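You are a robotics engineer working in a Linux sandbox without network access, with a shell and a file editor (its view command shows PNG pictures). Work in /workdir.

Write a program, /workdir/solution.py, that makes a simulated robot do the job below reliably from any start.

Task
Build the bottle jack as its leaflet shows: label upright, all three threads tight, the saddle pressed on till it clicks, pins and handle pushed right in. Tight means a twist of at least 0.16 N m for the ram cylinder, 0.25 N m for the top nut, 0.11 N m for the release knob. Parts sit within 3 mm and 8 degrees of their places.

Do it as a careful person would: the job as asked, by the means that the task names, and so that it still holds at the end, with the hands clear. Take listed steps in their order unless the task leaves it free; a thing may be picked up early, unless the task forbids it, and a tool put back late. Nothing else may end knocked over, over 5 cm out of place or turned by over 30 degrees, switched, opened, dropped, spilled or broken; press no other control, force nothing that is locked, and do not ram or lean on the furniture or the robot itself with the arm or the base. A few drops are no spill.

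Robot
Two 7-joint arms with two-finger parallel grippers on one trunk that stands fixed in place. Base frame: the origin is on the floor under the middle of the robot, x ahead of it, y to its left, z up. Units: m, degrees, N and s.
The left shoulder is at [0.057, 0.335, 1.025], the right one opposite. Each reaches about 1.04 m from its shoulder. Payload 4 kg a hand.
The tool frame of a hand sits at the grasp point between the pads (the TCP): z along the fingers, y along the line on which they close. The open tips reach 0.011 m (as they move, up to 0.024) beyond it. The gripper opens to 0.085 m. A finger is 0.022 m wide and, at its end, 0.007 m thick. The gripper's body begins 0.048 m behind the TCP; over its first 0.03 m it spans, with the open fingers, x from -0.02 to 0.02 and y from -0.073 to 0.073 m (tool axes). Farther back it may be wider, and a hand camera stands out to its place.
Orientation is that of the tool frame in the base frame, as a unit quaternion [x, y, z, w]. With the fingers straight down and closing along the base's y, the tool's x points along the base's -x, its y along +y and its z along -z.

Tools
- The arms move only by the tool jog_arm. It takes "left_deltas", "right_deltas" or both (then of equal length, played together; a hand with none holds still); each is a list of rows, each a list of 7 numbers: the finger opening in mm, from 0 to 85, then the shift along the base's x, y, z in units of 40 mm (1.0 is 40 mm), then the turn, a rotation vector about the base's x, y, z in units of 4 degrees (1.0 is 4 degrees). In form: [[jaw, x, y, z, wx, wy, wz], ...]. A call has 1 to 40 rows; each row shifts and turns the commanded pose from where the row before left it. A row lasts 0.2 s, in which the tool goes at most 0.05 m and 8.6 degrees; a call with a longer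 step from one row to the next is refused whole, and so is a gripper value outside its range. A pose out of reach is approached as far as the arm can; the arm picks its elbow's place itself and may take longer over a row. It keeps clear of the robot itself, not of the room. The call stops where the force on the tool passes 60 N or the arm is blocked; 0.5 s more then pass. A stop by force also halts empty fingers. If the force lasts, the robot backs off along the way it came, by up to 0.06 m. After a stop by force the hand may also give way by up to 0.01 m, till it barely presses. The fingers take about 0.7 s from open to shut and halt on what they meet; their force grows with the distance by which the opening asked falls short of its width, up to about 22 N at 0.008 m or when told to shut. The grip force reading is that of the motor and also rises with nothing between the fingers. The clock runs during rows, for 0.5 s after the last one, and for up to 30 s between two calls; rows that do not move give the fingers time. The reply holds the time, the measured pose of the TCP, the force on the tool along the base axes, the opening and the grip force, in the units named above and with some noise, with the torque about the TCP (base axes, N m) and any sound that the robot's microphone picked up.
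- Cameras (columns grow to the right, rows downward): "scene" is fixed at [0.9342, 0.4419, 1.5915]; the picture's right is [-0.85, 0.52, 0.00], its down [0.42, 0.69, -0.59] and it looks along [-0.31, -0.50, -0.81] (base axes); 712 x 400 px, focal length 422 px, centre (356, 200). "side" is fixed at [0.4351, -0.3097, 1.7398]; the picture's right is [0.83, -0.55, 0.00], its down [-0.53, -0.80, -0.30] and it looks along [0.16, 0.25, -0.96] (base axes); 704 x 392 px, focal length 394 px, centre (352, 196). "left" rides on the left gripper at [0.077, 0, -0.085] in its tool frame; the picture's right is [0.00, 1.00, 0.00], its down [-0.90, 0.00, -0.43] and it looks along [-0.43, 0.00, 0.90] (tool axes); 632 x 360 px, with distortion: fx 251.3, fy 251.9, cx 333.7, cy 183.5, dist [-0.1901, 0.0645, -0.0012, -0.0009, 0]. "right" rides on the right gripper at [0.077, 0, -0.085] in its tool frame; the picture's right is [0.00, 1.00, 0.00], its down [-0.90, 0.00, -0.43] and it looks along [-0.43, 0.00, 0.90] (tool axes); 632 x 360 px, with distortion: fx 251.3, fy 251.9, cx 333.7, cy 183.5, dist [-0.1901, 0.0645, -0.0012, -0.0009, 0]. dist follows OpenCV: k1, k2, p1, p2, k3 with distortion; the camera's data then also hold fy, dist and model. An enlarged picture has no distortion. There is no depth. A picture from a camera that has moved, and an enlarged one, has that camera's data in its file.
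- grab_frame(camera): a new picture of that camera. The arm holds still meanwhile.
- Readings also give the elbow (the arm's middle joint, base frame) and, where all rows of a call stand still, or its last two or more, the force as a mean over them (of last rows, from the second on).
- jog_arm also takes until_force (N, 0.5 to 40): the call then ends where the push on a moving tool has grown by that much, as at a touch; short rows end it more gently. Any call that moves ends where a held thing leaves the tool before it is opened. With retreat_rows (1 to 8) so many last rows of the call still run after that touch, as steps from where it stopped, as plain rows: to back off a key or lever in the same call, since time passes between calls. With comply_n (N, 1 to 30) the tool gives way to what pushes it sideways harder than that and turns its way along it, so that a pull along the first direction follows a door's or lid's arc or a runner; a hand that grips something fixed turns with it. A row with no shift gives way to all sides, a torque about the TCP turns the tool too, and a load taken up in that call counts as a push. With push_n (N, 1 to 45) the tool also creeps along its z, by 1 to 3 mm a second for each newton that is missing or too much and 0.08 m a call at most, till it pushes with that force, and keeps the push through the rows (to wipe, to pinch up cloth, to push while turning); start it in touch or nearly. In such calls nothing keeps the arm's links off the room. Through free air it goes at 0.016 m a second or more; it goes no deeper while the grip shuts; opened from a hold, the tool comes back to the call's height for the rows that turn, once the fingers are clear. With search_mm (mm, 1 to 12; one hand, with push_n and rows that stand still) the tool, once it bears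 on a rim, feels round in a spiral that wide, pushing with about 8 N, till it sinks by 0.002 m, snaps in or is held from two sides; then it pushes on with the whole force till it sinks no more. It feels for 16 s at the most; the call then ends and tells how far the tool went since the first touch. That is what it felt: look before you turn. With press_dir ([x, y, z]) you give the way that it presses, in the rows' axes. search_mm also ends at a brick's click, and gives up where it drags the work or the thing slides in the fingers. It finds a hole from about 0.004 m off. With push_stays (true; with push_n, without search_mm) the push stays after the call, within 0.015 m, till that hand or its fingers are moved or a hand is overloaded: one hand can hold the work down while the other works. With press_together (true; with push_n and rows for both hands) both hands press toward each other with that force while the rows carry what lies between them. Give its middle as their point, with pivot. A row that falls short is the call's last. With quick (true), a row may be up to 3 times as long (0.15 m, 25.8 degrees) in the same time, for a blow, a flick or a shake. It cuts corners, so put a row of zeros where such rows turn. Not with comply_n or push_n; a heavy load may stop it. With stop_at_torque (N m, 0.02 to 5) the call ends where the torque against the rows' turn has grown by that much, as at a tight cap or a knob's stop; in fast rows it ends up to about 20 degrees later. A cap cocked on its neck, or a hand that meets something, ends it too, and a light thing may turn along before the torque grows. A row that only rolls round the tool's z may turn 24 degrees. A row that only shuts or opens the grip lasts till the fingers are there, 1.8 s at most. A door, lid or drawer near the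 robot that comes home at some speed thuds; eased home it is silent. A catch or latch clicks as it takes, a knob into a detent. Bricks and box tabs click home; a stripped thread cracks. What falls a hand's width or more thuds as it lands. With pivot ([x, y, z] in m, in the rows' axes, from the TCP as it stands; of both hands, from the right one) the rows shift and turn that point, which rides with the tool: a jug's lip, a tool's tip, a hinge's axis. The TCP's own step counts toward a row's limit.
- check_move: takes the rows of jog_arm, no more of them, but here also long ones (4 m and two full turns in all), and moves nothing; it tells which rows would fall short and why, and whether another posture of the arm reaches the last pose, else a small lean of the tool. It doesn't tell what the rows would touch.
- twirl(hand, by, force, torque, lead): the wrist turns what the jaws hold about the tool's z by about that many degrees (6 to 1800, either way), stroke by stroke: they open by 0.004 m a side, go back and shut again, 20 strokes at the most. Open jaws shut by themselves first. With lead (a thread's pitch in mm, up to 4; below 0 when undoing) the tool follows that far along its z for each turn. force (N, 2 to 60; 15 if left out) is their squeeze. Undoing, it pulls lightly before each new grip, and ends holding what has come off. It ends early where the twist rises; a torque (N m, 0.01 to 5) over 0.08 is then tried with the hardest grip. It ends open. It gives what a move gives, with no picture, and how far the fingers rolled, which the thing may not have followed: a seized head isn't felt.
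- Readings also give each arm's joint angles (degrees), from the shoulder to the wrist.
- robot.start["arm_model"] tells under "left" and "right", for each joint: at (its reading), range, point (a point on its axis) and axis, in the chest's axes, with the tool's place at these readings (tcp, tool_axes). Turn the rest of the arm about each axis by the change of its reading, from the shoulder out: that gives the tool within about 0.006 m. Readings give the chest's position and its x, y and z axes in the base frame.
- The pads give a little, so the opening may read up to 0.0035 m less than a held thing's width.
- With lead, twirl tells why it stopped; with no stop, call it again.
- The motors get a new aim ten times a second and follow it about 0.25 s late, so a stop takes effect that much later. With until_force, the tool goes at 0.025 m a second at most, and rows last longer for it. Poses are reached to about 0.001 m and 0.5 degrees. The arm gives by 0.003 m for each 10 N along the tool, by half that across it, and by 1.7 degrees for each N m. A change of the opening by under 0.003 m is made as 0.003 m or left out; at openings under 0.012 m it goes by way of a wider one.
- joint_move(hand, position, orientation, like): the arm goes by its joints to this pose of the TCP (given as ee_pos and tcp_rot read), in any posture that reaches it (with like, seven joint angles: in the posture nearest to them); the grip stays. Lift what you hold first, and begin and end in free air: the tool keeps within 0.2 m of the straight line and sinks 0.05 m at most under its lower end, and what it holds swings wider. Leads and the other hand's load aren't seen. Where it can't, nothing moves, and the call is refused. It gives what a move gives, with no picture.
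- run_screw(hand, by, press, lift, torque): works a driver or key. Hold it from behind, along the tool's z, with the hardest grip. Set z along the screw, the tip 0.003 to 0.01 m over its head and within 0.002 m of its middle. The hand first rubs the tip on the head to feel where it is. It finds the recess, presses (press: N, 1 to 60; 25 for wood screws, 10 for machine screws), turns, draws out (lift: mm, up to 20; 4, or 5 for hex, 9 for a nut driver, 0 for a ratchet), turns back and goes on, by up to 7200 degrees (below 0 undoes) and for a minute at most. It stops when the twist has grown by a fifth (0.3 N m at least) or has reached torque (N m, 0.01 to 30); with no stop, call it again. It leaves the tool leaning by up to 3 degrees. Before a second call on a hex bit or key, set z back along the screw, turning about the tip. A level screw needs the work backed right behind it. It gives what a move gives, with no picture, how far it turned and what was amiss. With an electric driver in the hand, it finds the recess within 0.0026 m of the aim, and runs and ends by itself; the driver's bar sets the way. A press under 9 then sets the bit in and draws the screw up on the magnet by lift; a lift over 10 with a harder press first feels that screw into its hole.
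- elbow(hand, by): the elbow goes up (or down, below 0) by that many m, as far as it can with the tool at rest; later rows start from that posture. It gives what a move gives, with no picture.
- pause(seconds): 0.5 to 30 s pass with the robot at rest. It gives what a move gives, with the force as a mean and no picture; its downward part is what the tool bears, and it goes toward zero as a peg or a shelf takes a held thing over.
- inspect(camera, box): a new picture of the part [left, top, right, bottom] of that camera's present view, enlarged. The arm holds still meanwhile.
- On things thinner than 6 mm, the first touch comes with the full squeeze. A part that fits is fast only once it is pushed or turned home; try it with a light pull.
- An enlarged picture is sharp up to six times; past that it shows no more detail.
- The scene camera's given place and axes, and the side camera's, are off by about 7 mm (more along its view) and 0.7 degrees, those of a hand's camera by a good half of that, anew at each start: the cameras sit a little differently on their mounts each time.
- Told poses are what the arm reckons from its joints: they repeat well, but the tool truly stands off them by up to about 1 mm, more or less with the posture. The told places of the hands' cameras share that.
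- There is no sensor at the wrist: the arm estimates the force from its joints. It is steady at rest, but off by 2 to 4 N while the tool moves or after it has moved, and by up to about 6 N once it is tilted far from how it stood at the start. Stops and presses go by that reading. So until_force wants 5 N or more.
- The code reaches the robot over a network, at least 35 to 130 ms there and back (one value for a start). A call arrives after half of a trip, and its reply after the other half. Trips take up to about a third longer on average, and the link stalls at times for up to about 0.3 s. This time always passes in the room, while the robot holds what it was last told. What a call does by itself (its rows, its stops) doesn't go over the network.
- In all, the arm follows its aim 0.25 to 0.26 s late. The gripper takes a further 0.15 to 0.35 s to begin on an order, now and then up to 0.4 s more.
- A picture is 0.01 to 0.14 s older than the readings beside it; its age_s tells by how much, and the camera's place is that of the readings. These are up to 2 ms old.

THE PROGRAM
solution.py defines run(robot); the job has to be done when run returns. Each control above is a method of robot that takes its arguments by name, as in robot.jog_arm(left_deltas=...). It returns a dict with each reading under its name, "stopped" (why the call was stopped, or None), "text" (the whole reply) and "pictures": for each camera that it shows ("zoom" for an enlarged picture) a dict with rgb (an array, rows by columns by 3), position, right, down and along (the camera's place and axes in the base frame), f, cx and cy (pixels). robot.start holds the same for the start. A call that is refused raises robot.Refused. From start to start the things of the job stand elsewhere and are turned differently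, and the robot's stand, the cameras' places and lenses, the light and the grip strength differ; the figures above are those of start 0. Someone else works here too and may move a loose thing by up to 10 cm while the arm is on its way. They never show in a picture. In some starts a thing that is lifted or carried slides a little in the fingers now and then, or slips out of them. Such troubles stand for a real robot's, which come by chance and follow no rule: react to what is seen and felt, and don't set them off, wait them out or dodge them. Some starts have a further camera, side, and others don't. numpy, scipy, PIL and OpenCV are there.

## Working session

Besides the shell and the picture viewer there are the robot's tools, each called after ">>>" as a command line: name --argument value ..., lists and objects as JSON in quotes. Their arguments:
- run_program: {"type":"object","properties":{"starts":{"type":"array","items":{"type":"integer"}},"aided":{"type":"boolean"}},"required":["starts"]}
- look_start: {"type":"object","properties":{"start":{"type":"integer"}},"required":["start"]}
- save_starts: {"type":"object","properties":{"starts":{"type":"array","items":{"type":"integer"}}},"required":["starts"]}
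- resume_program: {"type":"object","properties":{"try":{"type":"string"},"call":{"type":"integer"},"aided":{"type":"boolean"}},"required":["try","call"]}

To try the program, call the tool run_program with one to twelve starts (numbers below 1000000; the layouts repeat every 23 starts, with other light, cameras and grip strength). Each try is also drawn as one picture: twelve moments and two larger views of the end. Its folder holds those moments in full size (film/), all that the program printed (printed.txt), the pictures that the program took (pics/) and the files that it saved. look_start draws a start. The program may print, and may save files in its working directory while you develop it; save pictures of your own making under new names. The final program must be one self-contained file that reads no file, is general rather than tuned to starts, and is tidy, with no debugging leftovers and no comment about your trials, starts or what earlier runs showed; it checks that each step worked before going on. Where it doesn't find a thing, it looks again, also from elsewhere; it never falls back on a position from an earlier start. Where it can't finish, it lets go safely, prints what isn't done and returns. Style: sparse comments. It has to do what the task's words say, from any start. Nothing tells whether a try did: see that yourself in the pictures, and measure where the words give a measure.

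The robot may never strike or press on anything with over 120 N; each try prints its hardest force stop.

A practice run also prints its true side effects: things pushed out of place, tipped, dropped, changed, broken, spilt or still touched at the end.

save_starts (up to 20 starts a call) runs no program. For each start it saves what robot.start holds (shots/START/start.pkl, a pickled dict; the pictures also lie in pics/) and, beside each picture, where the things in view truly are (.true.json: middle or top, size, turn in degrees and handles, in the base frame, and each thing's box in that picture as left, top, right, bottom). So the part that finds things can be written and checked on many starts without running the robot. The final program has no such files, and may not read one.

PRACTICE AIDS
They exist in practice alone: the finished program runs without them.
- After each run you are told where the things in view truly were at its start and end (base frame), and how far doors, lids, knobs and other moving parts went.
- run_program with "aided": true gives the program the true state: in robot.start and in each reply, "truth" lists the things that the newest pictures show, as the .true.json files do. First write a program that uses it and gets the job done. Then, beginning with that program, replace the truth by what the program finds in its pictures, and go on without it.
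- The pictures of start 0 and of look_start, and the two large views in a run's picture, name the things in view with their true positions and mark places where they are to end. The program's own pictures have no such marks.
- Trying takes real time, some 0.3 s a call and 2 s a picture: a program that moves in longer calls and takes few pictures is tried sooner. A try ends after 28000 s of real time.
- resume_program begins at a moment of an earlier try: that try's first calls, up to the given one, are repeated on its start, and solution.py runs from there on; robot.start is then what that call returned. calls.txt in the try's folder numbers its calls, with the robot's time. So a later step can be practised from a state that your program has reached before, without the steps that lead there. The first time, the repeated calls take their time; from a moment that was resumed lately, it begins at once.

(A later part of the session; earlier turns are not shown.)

```bash
cd /workdir && cat src/30_arm.py src/40_parts.py
```

```text
# ---------------------------------------------------------------- the arms

PARKS = {"left": (0.32, 0.48, 1.14), "right": (0.32, -0.35, 1.14)}


class Trouble(Exception):
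    """A step went wrong in a way that calls for a fresh look and another try."""


class Stuck(Exception):
    """The job cannot go on."""


def upright(point, heading):
    """The pose with the fingers straight down and the camera looking along heading."""
    return frame(point, np.cross(Z, heading), -Z)


def zyz(R, sign):
    return np.c_[np.arctan2(sign * R[:, 1, 2], sign * R[:, 0, 2]), sign * np.arccos(np.clip(R[:, 2, 2], -1, 1)),
                 np.arctan2(sign * R[:, 2, 1], -sign * R[:, 2, 0])]


class Linkage:
    """The kinematics of one arm, for many postures at once."""
    SWIVELS = np.radians([0, -15, 15, -35, 35, -60, 60])
    NEAREST, FARTHEST = 0.27, 0.729

    def __init__(self, model, chest):
        self.zero, self.range = np.array(model["at"]), np.array(model["range"])
        self.points, self.axes = apply(chest, model["point"]), unit(model["axis"]) @ chest[:3, :3].T
        self.tool = chest @ frame(model["tcp"], *model["tool_axes"][1:])
        (tool,), (points,), (axes,) = self.forward(np.zeros(7))
        self.signs, self.upright = np.sign(axes @ (Y + Z)), tool[:3, :3]
        self.shoulder = np.r_[points[0, :2], points[1, 2]]
        self.upper, self.lower, self.hand = np.diff([*points[1::2, 2], tool[2, 3]])

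    def forward(self, q):
        """The tool's poses, and the points and directions of the joints' axes."""
        angles = np.radians(np.atleast_2d(q) - self.zero)
        T, points, axes = np.tile(EYE, (len(angles), 1, 1)), [], []
        for point, axis, a in zip(self.points, self.axes, angles.T):
            points.append(T[:, :3, :3] @ point + T[:, :3, 3])
            axes.append(T[:, :3, :3] @ axis)
            step = np.tile(EYE, (len(angles), 1, 1))
            step[:, :3, :3] = Rotation.from_rotvec(np.outer(a, axis)).as_matrix()
            step[:, :3, 3] = point - step[:, :3, :3] @ point
            T = T @ step
        return T @ self.tool, np.stack(points, 1), np.stack(axes, 1)

    def wrist(self, T):
        return T[..., :3, 3] - self.hand * T[..., :3, 2] - self.shoulder

    def reach(self, T):
        return np.linalg.norm(self.wrist(T), axis=-1)

    def ideal(self, T, swivel, flip):
        """The closed solution for an arm whose axes meet in the shoulder and in the wrist."""
        n = unit(self.wrist(T))
        d = np.clip(self.reach(T), 0.15, self.upper + self.lower - 1e-4)
        up = unit(Z - n * n[:, 2:])
        out = np.cos(swivel)[:, None] * up + np.sin(swivel)[:, None] * np.cross(n, up)
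        lift = np.arccos((self.upper ** 2 + d ** 2 - self.lower ** 2) / (2 * self.upper * d))[:, None]
        bend = np.arccos((d ** 2 - self.upper ** 2 - self.lower ** 2) / (2 * self.upper * self.lower))
        x, z = np.sin(lift) * n - np.cos(lift) * out, np.cos(lift) * n + np.sin(lift) * out
        upper = np.stack([x, np.cross(z, x), z], 2)
        lower = upper @ Rotation.from_rotvec(np.outer(bend, Y)).as_matrix()
        hand = lower.transpose(0, 2, 1) @ T[:, :3, :3] @ self.upright.T
        lean = np.where((z[:, :2] * n[:, :2]).sum(1) < 0, -1, 1)
        return np.degrees(np.c_[zyz(upper, lean), bend, zyz(hand, flip)]) * self.signs

    def postures(self, poses):
        """The ways to take the tool through these poses with one kind of posture, and the strain of each."""
        swivel, flip = (a.ravel() for a in np.meshgrid(self.SWIVELS, (1, -1)))
        wanted = np.tile(poses, (len(swivel), 1, 1))
        aim = wanted.copy()
        for _ in range(3):
            q = self.ideal(aim, np.repeat(swivel, len(poses)), np.repeat(flip, len(poses)))
            miss = wanted[:, :3, 3] - self.forward(q)[0][:, :3, 3]
            aim[:, :3, 3] += miss
        q = q.reshape(len(swivel), len(poses), 7)
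        room = np.minimum(q - self.range[:, 0], self.range[:, 1] - q).min((1, 2))
        smooth = np.abs(np.diff(q, axis=1)).max((1, 2), initial=0) < 45
        ok = (np.abs(miss).reshape(len(q), -1).max(1) < 3 * MM) & (room > 8) & smooth & (np.abs(q[..., 4]).max(1) < 115)
        straight = np.maximum(20 - np.abs(q[:, :, 3::2]), 0).max((1, 2))
        strain = np.abs(q[..., 2]).max(1) / 60 + np.maximum(25 - room, 0) / 12 + straight / 10
        return q[ok], strain[ok]

    def bones(self, points):
        ends = points[:, [1, 3, 5, 6]]
        return np.concatenate([np.linspace(ends[:, k], ends[:, k + 1], 7, axis=1) for k in range(3)], 1)

    def raised(self, q, by):
        for _ in range(4):
            (tool,), (points,), (axes,) = self.forward(q)
            J = np.r_[np.cross(axes, pos(tool) - points).T, 0.15 * axes.T]
            q = q + np.degrees(J.T @ np.linalg.solve(J @ J.T + 0.004 * np.eye(6), np.r_[by / 4, 0, 0, 0]))
        return np.clip(q, self.range[:, 0] + 5, self.range[:, 1] - 5)


class Arm:
    """One arm with its gripper and camera. The opening is in mm; aim is the pose last commanded."""

    def __init__(self, robot, name):
        start = robot.start
        self.robot, self.name, self.side = robot, name, 1 if name == "left" else -1
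        self.linkage = Linkage(start["arm_model"][name], frame(start["chest position"], *start["chest axes"][1:]))
        self.lens, self.mount = start["pictures"][name], MOUNT
        self.load, self.held, self.hold, self.white = None, EYE, None, None
        self.engaged = False
        self.read(start)
        self.aim, self.jaw = self.T, min(self.opening, 85)
        self.park = upright(PARKS[name], X - 0.6 * self.side * Y)
        postures, strain = self.linkage.postures([self.park])
        self.home, self.partner = postures[strain.argmin(), 0], None

    def read(self, reply):
        self.T = shift(reply[f"{self.name}_ee_pos"])
        self.T[:3, :3] = Rotation.from_quat(reply[f"{self.name}_tcp_rot"]).as_matrix()
        self.q = np.array(reply[f"{self.name}_joint angles"])
        self.opening, self.squeeze = reply[f"{self.name}_opening"] / MM, reply[f"{self.name}_grip_force"]
        self.force = np.array(reply[f"{self.name}_contact_force"])
        self.stop, self.text = reply["stopped"] or "", reply["text"]

    def order(self, control, aim, **arguments):
        try:
            self.read(getattr(self.robot, control)(**arguments))
        except self.robot.Refused as refusal:
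            raise Trouble(f"{control} was refused: {refusal}") from None
        self.aim = self.T if self.stop or aim is None else aim
        if self.load and "left the tool" in self.stop:
            self.opening = self.robot.pause(seconds=1)[f"{self.name}_opening"] / MM
        if self.load and not self.load.soft and self.opening < 3:
            self.lose()

    def lose(self):
        part, self.load = self.load, None
        raise Trouble(f"the {part.name} is no longer in the fingers")

    def jog(self, rows, aim, **options):
        rows = [[float(self.jaw), *map(float, row)] for row in rows]
        self.order("jog_arm", aim, **{f"{self.name}_deltas": rows}, **options)

    def grip(self, opening):
        self.jaw = min(opening, 85)
        self.jog([np.zeros(6)], self.aim)

    def glide(self, legs, touch=10):
        """Goes straight through the poses, each at its own mm a row, and tells whether nothing stopped it."""
        rows, last = [], self.aim
        for T, step in legs:
            way, swing = pos(T) - pos(last), np.degrees(rotvec(T[:3, :3] @ last[:3, :3].T))
            count = int(np.ceil(max(norm(way) / (step * MM), norm(swing) / 5, 0.1)))
            rows += [(np.r_[way / 0.04, swing / 4] / count, blend(last, T, (k + 1) / count)) for k in range(count)]
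            last = T
        for k in range(0, len(rows), 40):
            steps, poses = zip(*rows[k:k + 40])
            self.jog(steps, poses[-1], **({"until_force": touch} if touch else {}))
            if self.stop:
                return False
        return True

    def move(self, T, step=10, touch=None):
        return self.glide([(T, step)], touch)

    def swing(self, q, T=None):
        """Goes to the posture q by the joints, in pieces short enough to keep to that line."""
        stops = np.linspace(self.q, q, int(np.abs(q - self.q).max() / 45) + 2)[1:]
        poses = list(self.linkage.forward(stops)[0])
        for like, pose in zip(stops, poses if T is None else poses[:-1] + [T]):
            self.order("joint_move", pose, hand=self.name, position=pos(pose).tolist(),
                       orientation=Rotation.from_matrix(pose[:3, :3]).as_quat().tolist(), like=like.tolist())
            if self.stop:
                raise Trouble(f"the {self.name} arm {self.stop}")

    def rolled(self):
        found = re.search(r"rolled\D*?(\d+)", self.text)
        return max(int(found[1]), 30) if found else 100

    def fingers(self):
        pads, body = gripper(int(round(self.opening)))
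        return [s.moved(self.T) for s in pads + body[:-3]]

    def bulk(self, q):
        (tool,), (points,), _ = self.linkage.forward(q)
        ends = [points[1], points[3], points[5], apply(tool, Z * 0.02)]
        return [tube(0, radius, -20, norm(b - a) / MM + 20, frame(a, unit(b - a)[[1, 2, 0]] * (1, -1, 2), b - a))
                for a, b, radius in zip(ends, ends[1:], (60, 55, 110))]

    def pixels(self, points):
        c = apply(inv(self.T @ self.mount), points)
        xy = np.clip(c[:, :2] / np.maximum(c[:, 2:], 0.01), -2, 2)
        r2, (k1, k2) = (xy ** 2).sum(1, keepdims=True), self.lens["dist"][:2]
        return xy * (1 + k1 * r2 + k2 * r2 ** 2) * self.lens["f"] + (self.lens["cx"], self.lens["cy"])

    def shoot(self, points, border=8):
        """An enlarged picture that holds these points, as far as the camera sees them."""
        size = np.array(self.lens["rgb"].shape[1::-1])
        uv = np.clip(self.pixels(points), 0, size)
        half = size / 2 * np.clip(((np.ptp(uv, axis=0) + 2 * border) / size).max(), 1 / 6, 1)
        middle = np.clip((uv.min(0) + uv.max(0)) / 2, half, size - half)
        box = [int(round(v)) for v in (*(middle - half), *(middle + half))]
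        picture = self.robot.inspect(camera=self.name, box=box)["pictures"]["zoom"]
        self.T = frame(pos(self.T), *(camera_pose(picture) @ inv(MOUNT))[:3, 1:3].T)
        return View(picture, self.T @ self.mount, self.fingers(), self.white)

    def overlook(self, low, high):
        """A picture of the table between low and high, joined from enlarged ones."""
        xs, ys = (np.linspace(a, b, 4) for a, b in zip(low, high))
        patches = [np.array(list(product(xs[i:i + 2], ys[j:j + 2], [TABLE]))) for i, j in product(range(3), repeat=2)]
        view = mosaic([self.shoot(patch) for patch in patches], low, high, TABLE)
        self.white = view.white = view.neutral()
        return view

    def calibrate(self):
        """Finds how the camera truly sits on the hand from the pads in its pictures."""
        to_camera, shots = inv(MOUNT), []
        for opening in (85, 45, 12):
            self.grip(opening)
            edges = pad_faces(self.opening)
            view = self.shoot(apply(self.T, edges.at), 22)
            view.T = EYE
            edges = Edges(apply(to_camera, edges.at), edges.along @ MOUNT[:3, :3], edges.weight)
            shots.append((view, edges, [apply(to_camera, p) for p in pad_patches(self.opening)]))
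        ticks = np.arange(-12, 12.1, 0.8) * MM
        shifts = np.stack(np.meshgrid(ticks, ticks, ticks[::2] * 1.4), -1).reshape(-1, 3)
        contrast = sum(sign * np.log(view.colours(shifts[:, None] + patch).mean(2) + 30).mean(1)
                       for view, _, patches in shots for sign, patch in zip((1, -1), patches))
        found = solve(lambda T, spread: [match(view, T, edges, spread) for view, edges, _ in shots],
                      shift(shifts[contrast.argmax()]), slack(EYE, 4, 0.35), (0.8, 0.5, 0.3, 0.2, 0.15))
        self.mount = MOUNT @ inv(found.T)
        return found.score > 0.4


# ---------------------------------------------------------------- the parts, their places and the ways to hold them

TABLE = 0.74
ROUND = range(0, 360, 15)
TILTS = range(-165, 181, 15)
Hold = namedtuple("Hold", "T width gap spot cost ask dip", defaults=(0, 0))


def pinches(width, length, F, spins=(0,), offsets=(0,), bites=(3, 6, 10), sides=(-5, 0, 5), tilts=TILTS, gap=12, toll=0):
    """Ways to pinch a strip along F's z axis; the fingertips go past the aim by bite, tilted about the closing axis."""
    tip, found = tip_reach(width), []
    strip = np.outer(np.linspace(-0.5, 0.5, 61) * length * MM, Z)
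    for spin, offset, bite, side, tilt in product(spins, offsets, bites, sides, tilts):
        T = mm(z=offset) @ turn(Z, spin) @ turn(Y, 180 - tilt) @ mm(side, 0, bite - tip)
        x, _, z = apply(inv(T), strip).T / MM
        on = (abs(x) < 9) & (z < tip - 1) & (z > tip - 36)
        if on.mean() * length > 3.5:
            found.append(Hold(F @ T, width, gap, apply(F, strip[on].mean(0)), toll + 5 / (on.mean() * length) + abs(side) / 20))
    return found


def ring_pinches(width, wall, off_centre):
    """A ring on a pedestal is pinched lightly across; one that lies flat by its wall, with the tips dipped to the top."""
    across = [hold._replace(ask=width) for bite, toll in ((9, -1), (7, -0.4), (5, 0.8))
              for hold in pinches(width, 4, mm(z=2), bites=(bite,), sides=(-4, 0, 4), tilts=range(-30, 31, 10), toll=toll)]
    return across + [Hold(mm(0, y, 2.8 + tip_reach(wall)) @ turn(Y, 180), wall, 17.5 - wall, Y * y * MM, 2.5, dip=3)
                     for y in (off_centre, -off_centre)]


def pokes(top, tilts, opening=0):
    """Ways to set the fingertips, or their front edge, on the trailing end of a part."""
    return [Hold(mm(z=top) @ turn(Y, 180 - tilt) @ mm(-11 * np.sign(tilt), 0, -tip_reach(opening)), opening, 0, Z * top * MM, 0)
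            for tilt in tilts]


def twists(width, tips, gap=10):
    return [Hold(mm(z=tips + tip_reach(width)) @ turn(Y, 180), width, gap, Z * tips * MM, 0)]


def suits(shape, hold):
    """Whether the part keeps out of the fingers' way and off the rest of the hand."""
    points = apply(inv(hold.T), shape.hull)
    x, y, z = points.T / MM
    beside = abs(y) - hold.width / 2
    in_way = (abs(x) < 12) & (beside > 0.9) & (beside < hold.gap / 2 + 7.5) & (z < tip_reach(hold.width))
    at_palm = (abs(x) < 32) & (z < -46)
    return not (in_way | at_palm).any() and clearance(points, gripper(round(hold.width))[1], 2 * MM).min() > 0.6 * MM


class Grips:
    """A set of holds, each of which may be taken at any of these spins about the part's z axis."""

    def __init__(self, holds, spins=ROUND):
        self.holds = holds
        self.tools = np.array([turn(Z, a) for a in spins])[:, None] @ np.array([hold.T for hold in holds])
        self.spots = np.array([apply(turn(Z, a), [hold.spot for hold in holds]) for a in spins])
        self.costs = np.array([hold.cost for hold in holds])
        self.corners = np.array([hand_corners(round(hold.width)) for hold in holds])

    def shun(self, failed):
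        """Makes a hold that failed, and those like it, dearer."""
        gaps = np.array([apart(hold.T, failed.T) for hold in self.holds])
        self.costs = self.costs + np.exp(-((gaps / (6 * MM, 20)) ** 2).sum(1))


class Thing:
    """Something on the bench. Its rests are the ways that it can lie, each with the span of yaws that look different.
    A fit has to score more than bar to tell it from its empty seat."""

    def __init__(self, name, shape, rests, tints=(GREY,), seat=None, bar=0.36):
        self.name, self.shape, self.tints, self.seat, self.bar = name, shape, tints, seat, bar
        self.rests = [(self.grounded(R), span) for R, span in rests]
        self.T, self.fitted, self.misses = None, False, []

    def grounded(self, R):
        x, y, _ = apply(R, self.shape.centre)
        return shift(-x, -y, -apply(R, self.shape.hull)[:, 2].min()) @ R

    @property
    def centre(self):
        return apply(self.T, self.shape.centre)

    @property
    def solids(self):
        return [] if self.T is None else self.shape.placed(self.T)


class Part(Thing):
    """A part of the jack. It goes down its z axis to goal, a pose on the base, and meets the part named into
    entry mm before that. It is let go at one of shorts mm before it and comes to rest drop mm before it."""

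    def __init__(self, name, shape, rests, holds, goal, entry, shorts=(0,), into="base", spins=ROUND, clear=0,
                 drop=0, play=1.2, middle=None, overhang=25, soft=False, **known):
        super().__init__(name, shape, rests, **known)
        self.holds, self.spins, self.goal, self.into, self.soft = holds, spins, goal, into, soft
        self.entry, self.clear, self.shorts, self.overhang = entry, max(entry, clear), shorts, overhang
        self.drop, self.play = drop, play
        self.middle = shape.centre if middle is None else np.array(middle) * MM
        self.either_end = shape is CYLINDER

    @cached_property
    def grips(self):
        return Grips([hold for hold in self.holds() if self.soft or suits(self.shape, hold)], self.spins)

    def reversed(self):
        return self.T @ turn(Y, 180, self.shape.centre)


def tipped(*degrees):
    return [(turn(Y, d), 360 if d % 180 else 0) for d in degrees]


def pin(name, seat, y):
    return Part(name, PIN, tipped(84.5, 180), lambda: pinches(16, 9, mm(z=35), offsets=(0, 3, 6), bites=(4, 6, 9), gap=9),
                mm(20.5, y, 85) @ turn(Y, -90), 30, (7, 12), drop=12, middle=(0, 0, 24), tints=(YELLOW, GREY), bar=0.48,
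                seat=("pump board", mm(-63, seat, 34.6) @ turn(Y, -90)))


def catalogue():
    """The boards, the base and the parts in the order of the leaflet."""
    flat, wood = [(EYE, 360)], (YELLOW, RED)
    lever_rests = flat + [(R, 360) for R in (turn(Y, 90), turn(Y, -90), turn(Y, 180), turn(X, 90), turn(X, -90))]
    return [
        Thing("seal board", SEAL_BOARD, flat, wood),
        Thing("pump board", PUMP_BOARD, flat, wood),
        Thing("base", BASE, flat, (RED,)),
        Part("release knob", KNOB, tipped(0, 62, 90, 180), lambda: pinches(25, 10, mm(z=21.5)),
             mm(-43, -44, 17.5), 10.5, (3,), drop=3, middle=(0, 0, 20), seat=("pump board", mm(98, 4, 6.5))),
        Part("O-ring", O_RING, tipped(0), lambda: ring_pinches(55.2, 6, 24.7),
             mm(z=19.8), 20, (19.7,), soft=True, tints=None, bar=0.52, seat=("seal board", mm(-91, -45, 27))),
        Part("ram cylinder", CYLINDER, tipped(90, 0),
             lambda: pinches(31.8, 112, mm(z=59), offsets=(0, 12, 24, 48), bites=(6, 10, 18), sides=(0,)),
             mm(z=16), 14, (4.5,), drop=4.5, overhang=18, seat=("seal board", mm(91, -46, 6))),
        Part("oil tank", TANK, tipped(0, 90, 180),
             lambda: pinches(55.6, 98, mm(z=50), ROUND, (0, 25, 42), (10,), (0,), range(-135, 136, 15), gap=16),
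             mm(z=23), 8, spins=(0,), clear=111, tints=(RED, YELLOW), seat=("seal board", mm(88, 42, 18))),
        Part("ram", RAM, tipped(0, 90, 180),
             lambda: pinches(24, 146, mm(z=74.5), offsets=(0, 15, 52, 62), bites=(5, 10), sides=(0,)),
             mm(z=16), 118, (0, 45), "ram cylinder", overhang=15, tints=(GREY, YELLOW), seat=("seal board", mm(8, 52, 6))),
        Part("top nut", NUT, [(EYE, 60), (turn(Y, 180), 0), *tipped(90)],
             lambda: pinches(44, 13, mm(z=19.5)) + pinches(56.4, 10, mm(z=6), (0, 15, 30, 45), toll=0.4),
             mm(z=123), 42, (4,), "ram", range(0, 360, 60), drop=4, seat=("seal board", mm(2, -40, 18))),
        Part("wiper ring", WIPER, tipped(0), lambda: ring_pinches(32.7, 9.5, 12.5),
             mm(z=144.9), 20, (12.5, 21), "ram", soft=True, tints=None, bar=0.52, seat=("seal board", mm(-79, 52, 27))),
        Part("saddle", SADDLE, tipped(0, 40, 90, 180), lambda: pinches(36, 9, mm(z=15), bites=(1.5, 3, 6)),
             mm(z=155), 10, (1,), "ram", drop=1, middle=(0, 0, 14), seat=("pump board", mm(99, 66, 8))),
        Part("plunger", PLUNGER, [(EYE, 180), (turn(Y, 180), 180), (turn(Y, 90), 360), (turn(X, 87), 360)],
             lambda: pinches(12, 22, mm(z=68), (90,), (0, 4)) + pinches(20, 20, mm(z=67.5), (0,), (0, 4), toll=0.5),
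             mm(0, -84, 16), 40, (0, 22), spins=(0, 180), middle=(0, 0, 46), tints=(GREY, YELLOW),
             seat=("pump board", mm(38, 65, 6))),
        Part("lever", LEVER, lever_rests,
             lambda: pinches(19, 56, mm(0, -15, 14) @ ALONG_Y, (90, 270), (-19, -9, 4, 18), (4, 8), (0,))
             + pinches(25, 56, mm(0, -15, 12.5) @ ALONG_Y, (0, 180), (-19, -9, 4, 18), (4,), (0,), toll=0.5),
             mm(0, -54, 74), 22, (0,), "plunger", (0,), play=0.7, middle=(0, -27, 14), seat=("pump board", mm(-24.5, 65, 18))),
        pin("post pin", 62, -54),
        pin("plunger pin", 4, -84),
        Part("handle", HANDLE, tipped(88.7),
             lambda: pinches(15, 118, mm(z=60), offsets=(5, 20, 35, 45), bites=(5, 8), sides=(0,), tilts=range(-135, 136, 15)),
             mm(0, -97.3, 88) @ turn(X, 90), 38.2, into="lever", overhang=35, tints=(RED, GREY),
             seat=("pump board", mm(-95, -64.5, 37.5) @ ALONG_X))]


def room(base):
    """What stands round the work: the leaflet on its easel, the walls and the things at the far end of the bench."""
    return [block(0, 150, -310, 115, -20, 300, base @ mm(205) @ turn(Y, 22)), block(-260, 430, 380, 480, -10, 28, base),
            block(-260, 430, 480, 700, -10, 300, base), block(430, 600, -700, 700, -700, 1500, base),
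            block(-700, 600, -700, -544, -700, 1500, base)]
```

```bash
cd /workdir && cat src/45_bench.py src/90_dev.py
```

```text
# ---------------------------------------------------------------- finding things

LOW, HIGH = (0.3, -0.58), (0.96, 0.48)
SURE, LIKELY, FAINT = 0.55, 0.42, 0.36


def lying(thing, T):
    return slack(shift(apply(T, thing.shape.centre)), (4, 4, 0.25), (0.3, 0.3, 5))


def nearest_fit(thing, starts, view, give, others):
    """The best fit from several starts; the first of them is preferred."""
    fits = [fit(thing.shape, starts[0], [view], give, others)]
    if fits[0].score < 0.65:
        fits += [fit(thing.shape, T, [view], give, others, FINE) for T in starts]
    return max(fits, key=lambda f: f.score + 0.02 * (f is fits[0]))


def label_pose(T, views, others):
    """The tank's pose with its label toward -x and upright, and whether an end of the label was in sight."""
    degrees, heights = np.arange(0, 360, 2), np.arange(23.5, 77)
    normals = circle(1, 0, len(degrees))
    points = apply(T, (28 * normals + heights[:, None, None] * Z) * MM).reshape(-1, 3)
    yellow = np.zeros(len(points))
    for view in views:
        facing = (unit(view.eye - points) * np.tile(normals @ T[:3, :3].T, (len(heights), 1))).sum(1) > 0.2
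        shows = facing & view.inside(view.project(points)[0]) & ~hidden(points, view.eye, [*view.screens, *others])
        r, g, b = ((view.colours(points) + 10) / view.white).T
        yellow += shows * ((g - b > 0.25 * r) * 1.0 - ((g < 0.65 * r) & (g - b < 0.15 * r)))
    windows = np.sign(yellow).reshape(len(heights), -1) @ (abs(wrap(degrees[:, None] - degrees)) < 63)
    votes = windows[6:-6].mean(0)
    likely = votes > votes.max() - 1.2
    middle = np.degrees(np.angle(np.exp(1j * np.radians(degrees[likely])).sum()))
    upright = (windows[-3:] - windows[:3]).mean(0)[votes.argmax()] > -15
    T = T @ turn(Z, middle + 180)
    return T if upright else T @ turn(X, 180, TANK.centre), likely.sum() < 6 and votes.max() > 6


class Bench:
    """What is known of the things on the bench. A thing's T is None while it is held or lost."""

    def __init__(self):
        self.things = {thing.name: thing for thing in catalogue()}
        self.fixtures = [thing for thing in self.things.values() if not isinstance(thing, Part)]
        self.parts = [thing for thing in self.things.values() if isinstance(thing, Part)]
        self.base, self.origin = self.things["base"], None

    def solids(self, *without):
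        return [s for thing in self.things.values() if thing not in without for s in thing.solids]

    def obstacles(self, *without):
        return self.solids(*without) + ([] if self.origin is None else room(self.origin))

    def level(self, point):
        """The height of the top that lies under this point."""
        slabs = [thing.solids[0] for thing in self.fixtures if thing.T is not None]
        return max([s.high[2] for s in slabs if (abs(s.local(point)) < s.size)[:2].all()], default=TABLE)

    def put(self, thing, T):
        if thing is self.base and thing.T is not None:
            for part in self.parts:
                if part.fitted:
                    part.T = T @ inv(thing.T) @ part.T
        thing.T = T

    def appraise(self, thing, T, views, spreads, tints=None):
        """Fits the thing in each view by itself and scores the mean pose by its edges, its colour and past misses."""
        others = self.solids(thing)
        fits = [fit(thing.shape, T, [view], lying(thing, T), others, spreads) for view in views]
        weights = np.array([f.length for f in fits]) + 1e-9
        score = np.average([f.score for f in fits], weights=weights)
        trust = weights * np.array([f.score + 0.01 for f in fits]) ** 4
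        T = blend(fits[0].T, fits[-1].T, trust[-1] / trust.sum())
        if tints:
            shares = []
            for f, view in zip(fits, views):
                skin = apply(f.T, thing.shape.hull)
                shows = view.inside(view.project(skin)[0]) & ~hidden(skin, view.eye, thing.shape.placed(f.T) + view.screens + others)
                shares += list(np.isin(view.tints(skin[shows]), tints)) if shows.any() else []
            score *= min(0.3 + np.mean(shares or [0]), 1)
        misses = sum(norm(miss - apply(T, thing.shape.centre)) < 10 * MM for miss in thing.misses)
        return Fit(T, score * 0.8 ** misses, weights.sum())

    def claim(self, thing, mosaics):
        for view in mosaics:
            view.claim(thing.shape, self.appraise(thing, thing.T, [view], (2, 1)).T, self.solids(thing))

    def stays(self, thing, mosaics):
        """Whether the thing plainly is where it was last seen."""
        if thing.T is None:
            return False
        found = self.appraise(thing, thing.T, mosaics, (3, 1.6, 0.9))
        if found.score < 0.5 or norm(apply(found.T, thing.shape.centre) - thing.centre) > 5 * MM:
            return False
        self.claim(thing, mosaics)
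        return True

    def identify(self, thing, candidates, mosaics, arms, needed, tints=None):
        """Takes the candidate that enlarged pictures bear out best, if one is good enough."""
        ranked = sorted((self.appraise(thing, T, mosaics, (3, 1.6, 0.9), tints) for T in candidates), key=lambda f: -f.score)
        best = None
        for rough in ranked[:4]:
            if rough.score < 0.25 or best and best.score > rough.score - 0.05:
                break
            views = mosaics if thing in self.fixtures else [arm.shoot(apply(rough.T, thing.shape.hull), 6) for arm in arms]
            found = rough if thing in self.fixtures else self.appraise(thing, rough.T, views, (2, 1, 0.6, 0.4), tints)
            if found.score > (best.score if best else max(needed, thing.bar)):
                best, seen = found, views
        if best:
            self.put(thing, label_pose(best.T, seen, self.solids(thing))[0] if thing.shape is TANK else best.T)
            self.claim(thing, mosaics)
        return bool(best)

    def hunt_for(self, thing, rests, level, mosaics, arms, needed):
        rests = [(shift(z=level) @ T, span) for T, span in rests]
        others = self.solids(thing)
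        candidates = [T for T in hunt(thing.shape, rests, mosaics, LOW, HIGH, 40)
                      if abs(self.level(apply(T, thing.shape.centre)) - level) < 3 * MM
                      and clearance(apply(T, thing.shape.hull), others, MM).min() > -5 * MM][:8]
        if thing in self.fixtures:
            candidates = [T @ turn(Z, a, thing.shape.centre) for T in candidates[:3] for a in (0, 180)]
        return self.identify(thing, candidates, mosaics, arms, needed, thing.tints)

    def survey(self, arms, due):
        """Looks over the table from where the hands are; due is the part that may have dropped into its place."""
        mosaics = [arm.overlook(LOW, HIGH) for arm in arms]
        for thing in self.fixtures:
            if not self.stays(thing, mosaics):
                self.hunt_for(thing, thing.rests, TABLE, mosaics, arms, LIKELY)
        if self.base.T is None:
            return
        self.origin = self.base.T if self.origin is None else self.origin
        missing = []
        for part in self.parts:
            if part.fitted:
                self.claim(part, mosaics)
            elif part is due or not self.stays(part, mosaics):
                board, seat = self.things[part.seat[0]].T, part.seat[1]
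                places = ([] if part.T is None else [part.T]) + ([] if board is None else [board @ seat])
                if not self.identify(part, places, mosaics, arms, LIKELY):
                    part.T = None
                    missing.append(part)
        if due in missing and self.identify(due, [self.base.T @ due.goal @ mm(z=due.drop)], mosaics, arms, SURE):
            due.fitted = True
        missing.sort(key=lambda part: -part.shape.radius)
        for everywhere, part in product((False, True), missing):
            levels = (TABLE, TABLE + 17 * MM) if everywhere else (TABLE,)
            for level in levels:
                if part.T is None:
                    self.hunt_for(part, part.rests[:None if everywhere else 1], level, mosaics, arms, LIKELY if everywhere else SURE)

    def spot(self, arm, thing):
        """Measures a lying thing from close by."""
        view = arm.shoot(apply(thing.T, thing.shape.hull), 14)
        starts = [mm(x, y) @ thing.T for x, y in product((0, -3, 3), repeat=2)]
        found = nearest_fit(thing, starts, view, lying(thing, thing.T), self.solids(thing))
        if found.score < thing.bar:
            thing.misses.append(thing.centre)
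            thing.T = None
            raise Trouble(f"the {thing.name} is not where it was seen")
        thing.T = found.T

    def spot_base(self, arm, others=()):
        view = arm.shoot(apply(self.base.T, BASE.hull))
        flat = shift(*self.base.T[:2, 3], TABLE) @ turn(Z, yaw_of(self.base.T))
        starts = [mm(x, y) @ flat for x, y in ((0, 0), (4, 0), (-4, 0), (0, 4), (0, -4))]
        give = slack(flat @ mm(0, -34, 20), (3, 3, 0.5), (0.2, 0.2, 3))
        found = nearest_fit(self.base, starts, view, give, [*self.solids(self.base), *others])
        if found.score < FAINT and found.length > 60 * MM:
            raise Trouble("the base is not where it was seen")
        if found.score > LIKELY:
            self.put(self.base, found.T)

    def spot_load(self, arm, view):
        """Measures how the held part sits in the fingers, where it may have slid or swung."""
        part, T = arm.load, arm.T @ arm.held
        pinch = arm.T @ mm(z=tip_reach(arm.opening) - 7)
        others = self.solids()
        found = fit(part.shape, T, [view], slack(pinch, (0.8, 0.3, 0.4), (0.4, 0.8, 0.4)), others, FINE)
        if found.score < 0.8:
            starts = [mm(z=-down) @ turn(arm.T[:3, 1], swing, pos(pinch)) @ T for down in (0, 3, 6, 10) for swing in (0, -7, 7)]
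            loose = nearest_fit(part, starts, view, slack(pinch, (5, 0.4, 5), (0.6, 8, 1)), others)
            found = loose if loose.score > found.score + 0.04 else found
        if found.score < (part.bar if part.soft else FAINT):
            return False
        arm.held = inv(arm.T) @ found.T
        return True

    def spot_place(self, arm):
        """Measures the held part and its place on the jack in one picture, and gives that place."""
        part = arm.load
        into, T = self.things[part.into], arm.T @ arm.held
        self.spot_base(arm, part.shape.placed(T))
        mouth = apply(self.base.T @ part.goal @ mm(z=part.entry), circle(0.03, 0, 8))
        view = arm.shoot(np.r_[apply(T, part.shape.hull), mouth], 12)
        if not self.spot_load(arm, view):
            return None
        give = slack(shift(mouth.mean(0)), (1.2, 1.2, 0.3), (0.3, 0.3, 0.3 if into is self.base else 1))
        if into.shape is LEVER:
            give = slack(into.T, (0.7, 0.7, 1), (2, 1, 2))
        found = fit(into.shape, into.T, [view], give, self.solids(into) + part.shape.placed(arm.T @ arm.held), (2, *FINE))
        seen = found.T if found.score > LIKELY else into.T
        if into.shape is LEVER:
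            return seen @ inv(into.goal) @ part.goal
        return shift(apply(seen @ inv(into.T), mouth.mean(0)) - mouth.mean(0)) @ self.base.T @ part.goal

    def height(self, part, arms, around):
        """How many mm short of its place a fitted part is, looked for at these heights; None if it is not there."""
        place = self.base.T @ part.goal
        place = frame(pos(place), part.T[:3, 1], place[:3, 2])
        views = [arm.shoot(apply(place @ mm(z=np.mean(around)), part.shape.hull), 14) for arm in arms]
        give = slack(place, (0.6, 0.6, 6), (1, 1, 15 if part.shape is NUT else 2))
        if part.shape is HANDLE:
            give = slack(place, (1, 1, 6), (5, 5, 1))
        others = self.solids(part)
        found = max((fit(part.shape, place @ mm(z=z), views, give, others, (2.5, *FINE)) for z in around), key=lambda f: f.score)
        if found.score < (part.bar if part.soft else FAINT):
            return None
        part.T = found.T
        return (inv(place) @ found.T)[2, 3] / MM

    def free_spots(self, part, count=10):
        """Spots on the table, some way apart, with the most room round them."""
        grid = apply(self.origin, np.array(list(product(range(-215, 140, 20), range(-400, 330, 20), [12]))) * MM)
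        space = clearance(grid, self.obstacles(part), 0.1)
        space = np.minimum(space, (grid - pos(self.origin)) @ self.origin[:3, 0] + 0.265)
        worth = space - 0.15 * np.hypot(grid[:, 0] - 0.5, grid[:, 1])
        spots = []
        for i in np.argsort(-worth):
            if len(spots) < count and space[i] > 0.035 and all(norm(grid[i, :2] - other) > 0.05 for other in spots):
                spots.append(grid[i, :2])
        return spots


# ---------------------------------------------------------------- DEV ONLY
import pickle, time, traceback
exec_truth = None
class Dev:
    truth = {}; calls = 0; clock = 0; rec = []; t0 = time.time(); log = None; troubles = []
def say(*a):
    Dev.log = Dev.log or open("log.txt", "w")
    print(f"{Dev.calls:4d} {Dev.clock:5.0f}", *a, file=Dev.log, flush=True)
class Spy:
    def __init__(s, r): s.r = r; s.start = r.start; s.Refused = r.Refused
    def __getattr__(s, n):
        f = getattr(s.r, n)
        def g(**k):
            out = f(**k); Dev.calls += 1; Dev.clock = out.get("clock", Dev.clock)
            tr = out.get("truth")
            if tr is not None and n == "inspect": Dev.now = tr["things"] if isinstance(tr, dict) else tr
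            heard = re.findall(r"heard[^\n]*", out["text"])
            if n == "twirl": say("  twirl", re.findall(r"rolled: \S+|stopped: [^\n]{0,70}", out["text"]), np.round(out[k["hand"] + "_ee_pos"], 4), out[k["hand"] + "_ft_torque"])
            elif out["stopped"] or heard: say("  ", n, re.sub(r"the force on the tool changed by as much as was asked", "touch", out["stopped"] or "")[:90], heard, [out.get(h + "_contact_force") for h in ("left", "right") if h + "_deltas" in k])
            return out
        return g
Dev.now = []
def err(thing, T):
    c = apply(T, thing.shape.centre); ts = [t for t in Dev.now if t["name"] == NAMES.get(thing.name, thing.name)]
    if not ts: return ""
    t = min(ts, key=lambda t: norm(c - t["centre"])); return f"e{np.round((c - t['centre']) * 1000, 1)} y{t['yaw']:.0f} t{t['tilt']}"
def v3(v): return str(np.round(np.array(v) * 1000, 1))
def wrapm(cls, name):
    def deco(g):
        f = getattr(cls, name); setattr(cls, name, lambda *a, **k: g(f, *a, **k))
    return deco
_fit = fit; Dev.fits = []
def fit(shape, T, views, give, others=(), spreads=COARSE):
    f = _fit(shape, T, views, give, others, spreads); Dev.fits.append(f); return f
def scores():
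    s = [round(float(f.score), 2) for f in Dev.fits]; Dev.fits = []; return f"s{s[0]}/{max(s)}x{len(s)}" if s else ""
def keep(kind, **k): Dev.rec.append(dict(kind=kind, call=Dev.calls, truth=Dev.now, **k))
def state(b): return {n: (t.T, t.fitted) for n, t in b.things.items()}
@wrapm(Arm, "shoot")
def _(f, arm, *a):
    v = f(arm, *a); Dev.rec.append(dict(kind="shot", call=Dev.calls, truth=Dev.now, f=v.f, centre=v.centre, T=v.T, tool=arm.T, opening=arm.opening, white=v.white, arm=arm.name)); return v
@wrapm(Arm, "overlook")
def _(f, arm, *a):
    v = f(arm, *a); keep("mosaic", png=cv2.imencode(".png", v.rgb)[1], blank=np.packbits(v.blank), f=v.f, centre=v.centre, T=v.T, tool=arm.T, white=v.white); return v
@wrapm(Arm, "calibrate")
def _(f, arm):
    ok = f(arm); d = inv(MOUNT) @ arm.mount; say("calibrate", arm.name, ok, v3(pos(d)), np.degrees(rotvec(d)).round(2)); return ok
@wrapm(Bench, "appraise")
def _(f, b, thing, T, views, spreads, *a):
    r = f(b, thing, T, views, spreads, *a); Dev.app.append((len(spreads), float(r.score))); return r
Dev.app = []
@wrapm(Bench, "identify")
def _(f, b, thing, cands, *a):
    Dev.app = []; ok = f(b, thing, cands, *a); Dev.fits = []
    say(" identify", thing.name, ok, "rough", sorted([round(s, 2) for n, s in Dev.app if n == 3], reverse=True)[:4], "zoom", [round(s, 2) for n, s in Dev.app if n == 4], (v3(thing.centre) + f" yaw {yaw_of(thing.T):.0f} " + err(thing, thing.T)) if ok else ""); return ok
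@wrapm(Bench, "survey")
def _(f, b, arms, due):
    t = time.time(); keep("survey", state=state(b), due=due.name); f(b, arms, due); say(f"survey {time.time() - t:.0f}s missing", [t.name for t in b.things.values() if t.T is None])
@wrapm(Bench, "spot")
def _(f, b, arm, thing):
    T = thing.T; Dev.fits = []; keep("spot", state=state(b), name=thing.name)
    try: f(b, arm, thing)
    finally: say(" spot", thing.name, scores(), "" if thing.T is None else "moved " + v3(thing.centre - apply(T, thing.shape.centre)) + " " + err(thing, thing.T))
@wrapm(Bench, "spot_base")
def _(f, b, arm, *a):
    T = b.base.T; Dev.fits = []; keep("base", state=state(b))
    try: f(b, arm, *a)
    finally: say("  base", scores(), "moved", v3(pos(b.base.T) - pos(T)), f"yaw {yaw_of(b.base.T):.1f}", err(b.base, b.base.T))
@wrapm(Bench, "spot_load")
def _(f, b, arm, view):
    H = arm.held; Dev.fits = []; keep("load", state=state(b), name=arm.load.name, held=H); ok = f(b, arm, view); p = arm.load
    say("  load", p.name, ok, scores(), "slid", v3(apply(arm.held - H, p.shape.centre)), np.degrees(rotvec(arm.held @ inv(H))).round(1), err(p, arm.T @ arm.held)); return ok
@wrapm(Bench, "spot_place")
def _(f, b, arm):
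    P = f(b, arm)
    if P is not None: d = inv(b.base.T @ arm.load.goal) @ P; say("  place", scores(), v3(pos(P) - pos(b.base.T @ arm.load.goal)), np.degrees(rotvec(d)).round(1))
    return P
@wrapm(Bench, "height")
def _(f, b, part, arms, around):
    Dev.fits = []; keep("height", state=state(b), name=part.name, around=around); h = f(b, part, arms, around); say(" height", part.name, h and round(h, 1), scores(), err(part, part.T)); return h
@wrapm(Job, "plan")
def _(f, job, part):
    t = time.time(); m = f(job, part); tl = lambda T: round(angle(T[:3, 2], -Z))
    say(f"PLAN {part.name} {'to goal' if m.end.target is not None else 'to stop ' + v3(pos(m.end.T))} {m.pick.arm.name} tilt {tl(m.pick.tool)}/{tl(m.place.tool)} w{m.pick.hold.width} cost {m.total:.1f} {time.time() - t:.0f}s"); return m
@wrapm(Job, "squeeze")
def _(f, job, arm, part, hold):
    Dev.grips = []
    try: f(job, arm, part, hold)
    finally: say("  squeeze", Dev.grips, "F", arm.force, "off", v3(pos(inv(arm.T) @ arm.aim)))
Dev.grips = []
@wrapm(Arm, "grip")
def _(f, arm, o):
    f(arm, o); Dev.grips.append((round(float(o), 1), round(arm.opening, 1), arm.squeeze))
RESUME = None
ARM = ("mount", "white", "jaw", "held", "hold", "engaged")
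def dump(job, part):
    b = job.bench; s = Dev.start
    d = dict(start={k: s[k] for k in ("arm_model", "chest position", "chest axes")}, lens={a.name: {**a.lens, "rgb": a.lens["rgb"].shape} for a in job.arms},
             arms=[{k: getattr(a, k) for k in ("mount", "white", "jaw", "aim")} for a in job.arms], origin=b.origin, surveys=job.surveys, part=part.name, call=Dev.calls,
             things={n: {k: v for k, v in vars(t).items() if k in ("T", "fitted", "misses", "either_end")} for n, t in b.things.items()})
    pickle.dump(d, open(f"state_{Dev.calls}.pkl", "wb"))
@wrapm(Job, "install")
def _(f, job, part):
    if Dev.skip and Dev.skip != part.name: return
    Dev.skip = None; say("INSTALL", part.name); f(job, part); Dev.done.append(part.name)
@wrapm(Job, "plan")
def _(f, job, part):
    dump(job, part); return f(job, part)
@wrapm(Job, "finish")
def _(f, job, part):
    dump(job, part); say(" finish"); return f(job, part)
@wrapm(Job, "survey")
def _(f, job, part):
    dump(job, part); return f(job, part)
Dev.skip = None; Dev.done = []
def make(robot):
    spy = Spy(robot)
    if not RESUME: Dev.start = spy.start; return Job(spy)
    import base64; d = pickle.loads(base64.b64decode(RESUME)); Dev.skip, Dev.calls = d["part"], d["call"]
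    Dev.start = spy.start = {**robot.start, **d["start"], "pictures": {n: {**l, "rgb": np.zeros(l["rgb"], np.uint8)} for n, l in d["lens"].items()}}
    job = Job(spy); job.prepare = lambda: None; job.surveys, job.bench.origin = d["surveys"], d["origin"]
    for a, v in zip(job.arms, d["arms"]): vars(a).update(v)
    for n, v in d["things"].items(): vars(job.bench.things[n]).update(v)
    return job
EXPERIMENT = None
@wrapm(Job, "let_go")
def _(f, job, arm):
    p = arm.load; L = inv(job.bench.base.T @ p.goal) @ arm.T @ arm.held; say("  let go at", v3(pos(L)), "F", arm.force); f(job, arm)
@wrapm(Job, "press")
def _(f, job, part, *a):
    r = f(job, part, *a); say(" press", part.name, a, round(r[1], 1)); return r
_label = label_pose
def label_pose(T, views, others):
    r = _label(T, views, others); say("  label", round(yaw_of(r[0])), r[0][2, 2] > 0, r[1]); return r
_print = print
def print(*a, **k):
    if "file" not in k: say("!!", *a); Dev.troubles.append(a); return _print(Dev.calls, *a) if len(Dev.troubles) < 9 else None
    _print(*a, **k)
def run(robot):
    np.set_printoptions(suppress=True, linewidth=200)
    try: (EXPERIMENT or Job.run)(make(robot))
    except Exception: _print(traceback.format_exc()[-900:]); say(traceback.format_exc())
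    pickle.dump(Dev.rec, open("rec.pkl", "wb")); _print(f"done {len(Dev.done)} calls {Dev.calls} clock {Dev.clock:.0f} real {time.time() - Dev.t0:.0f}")
```

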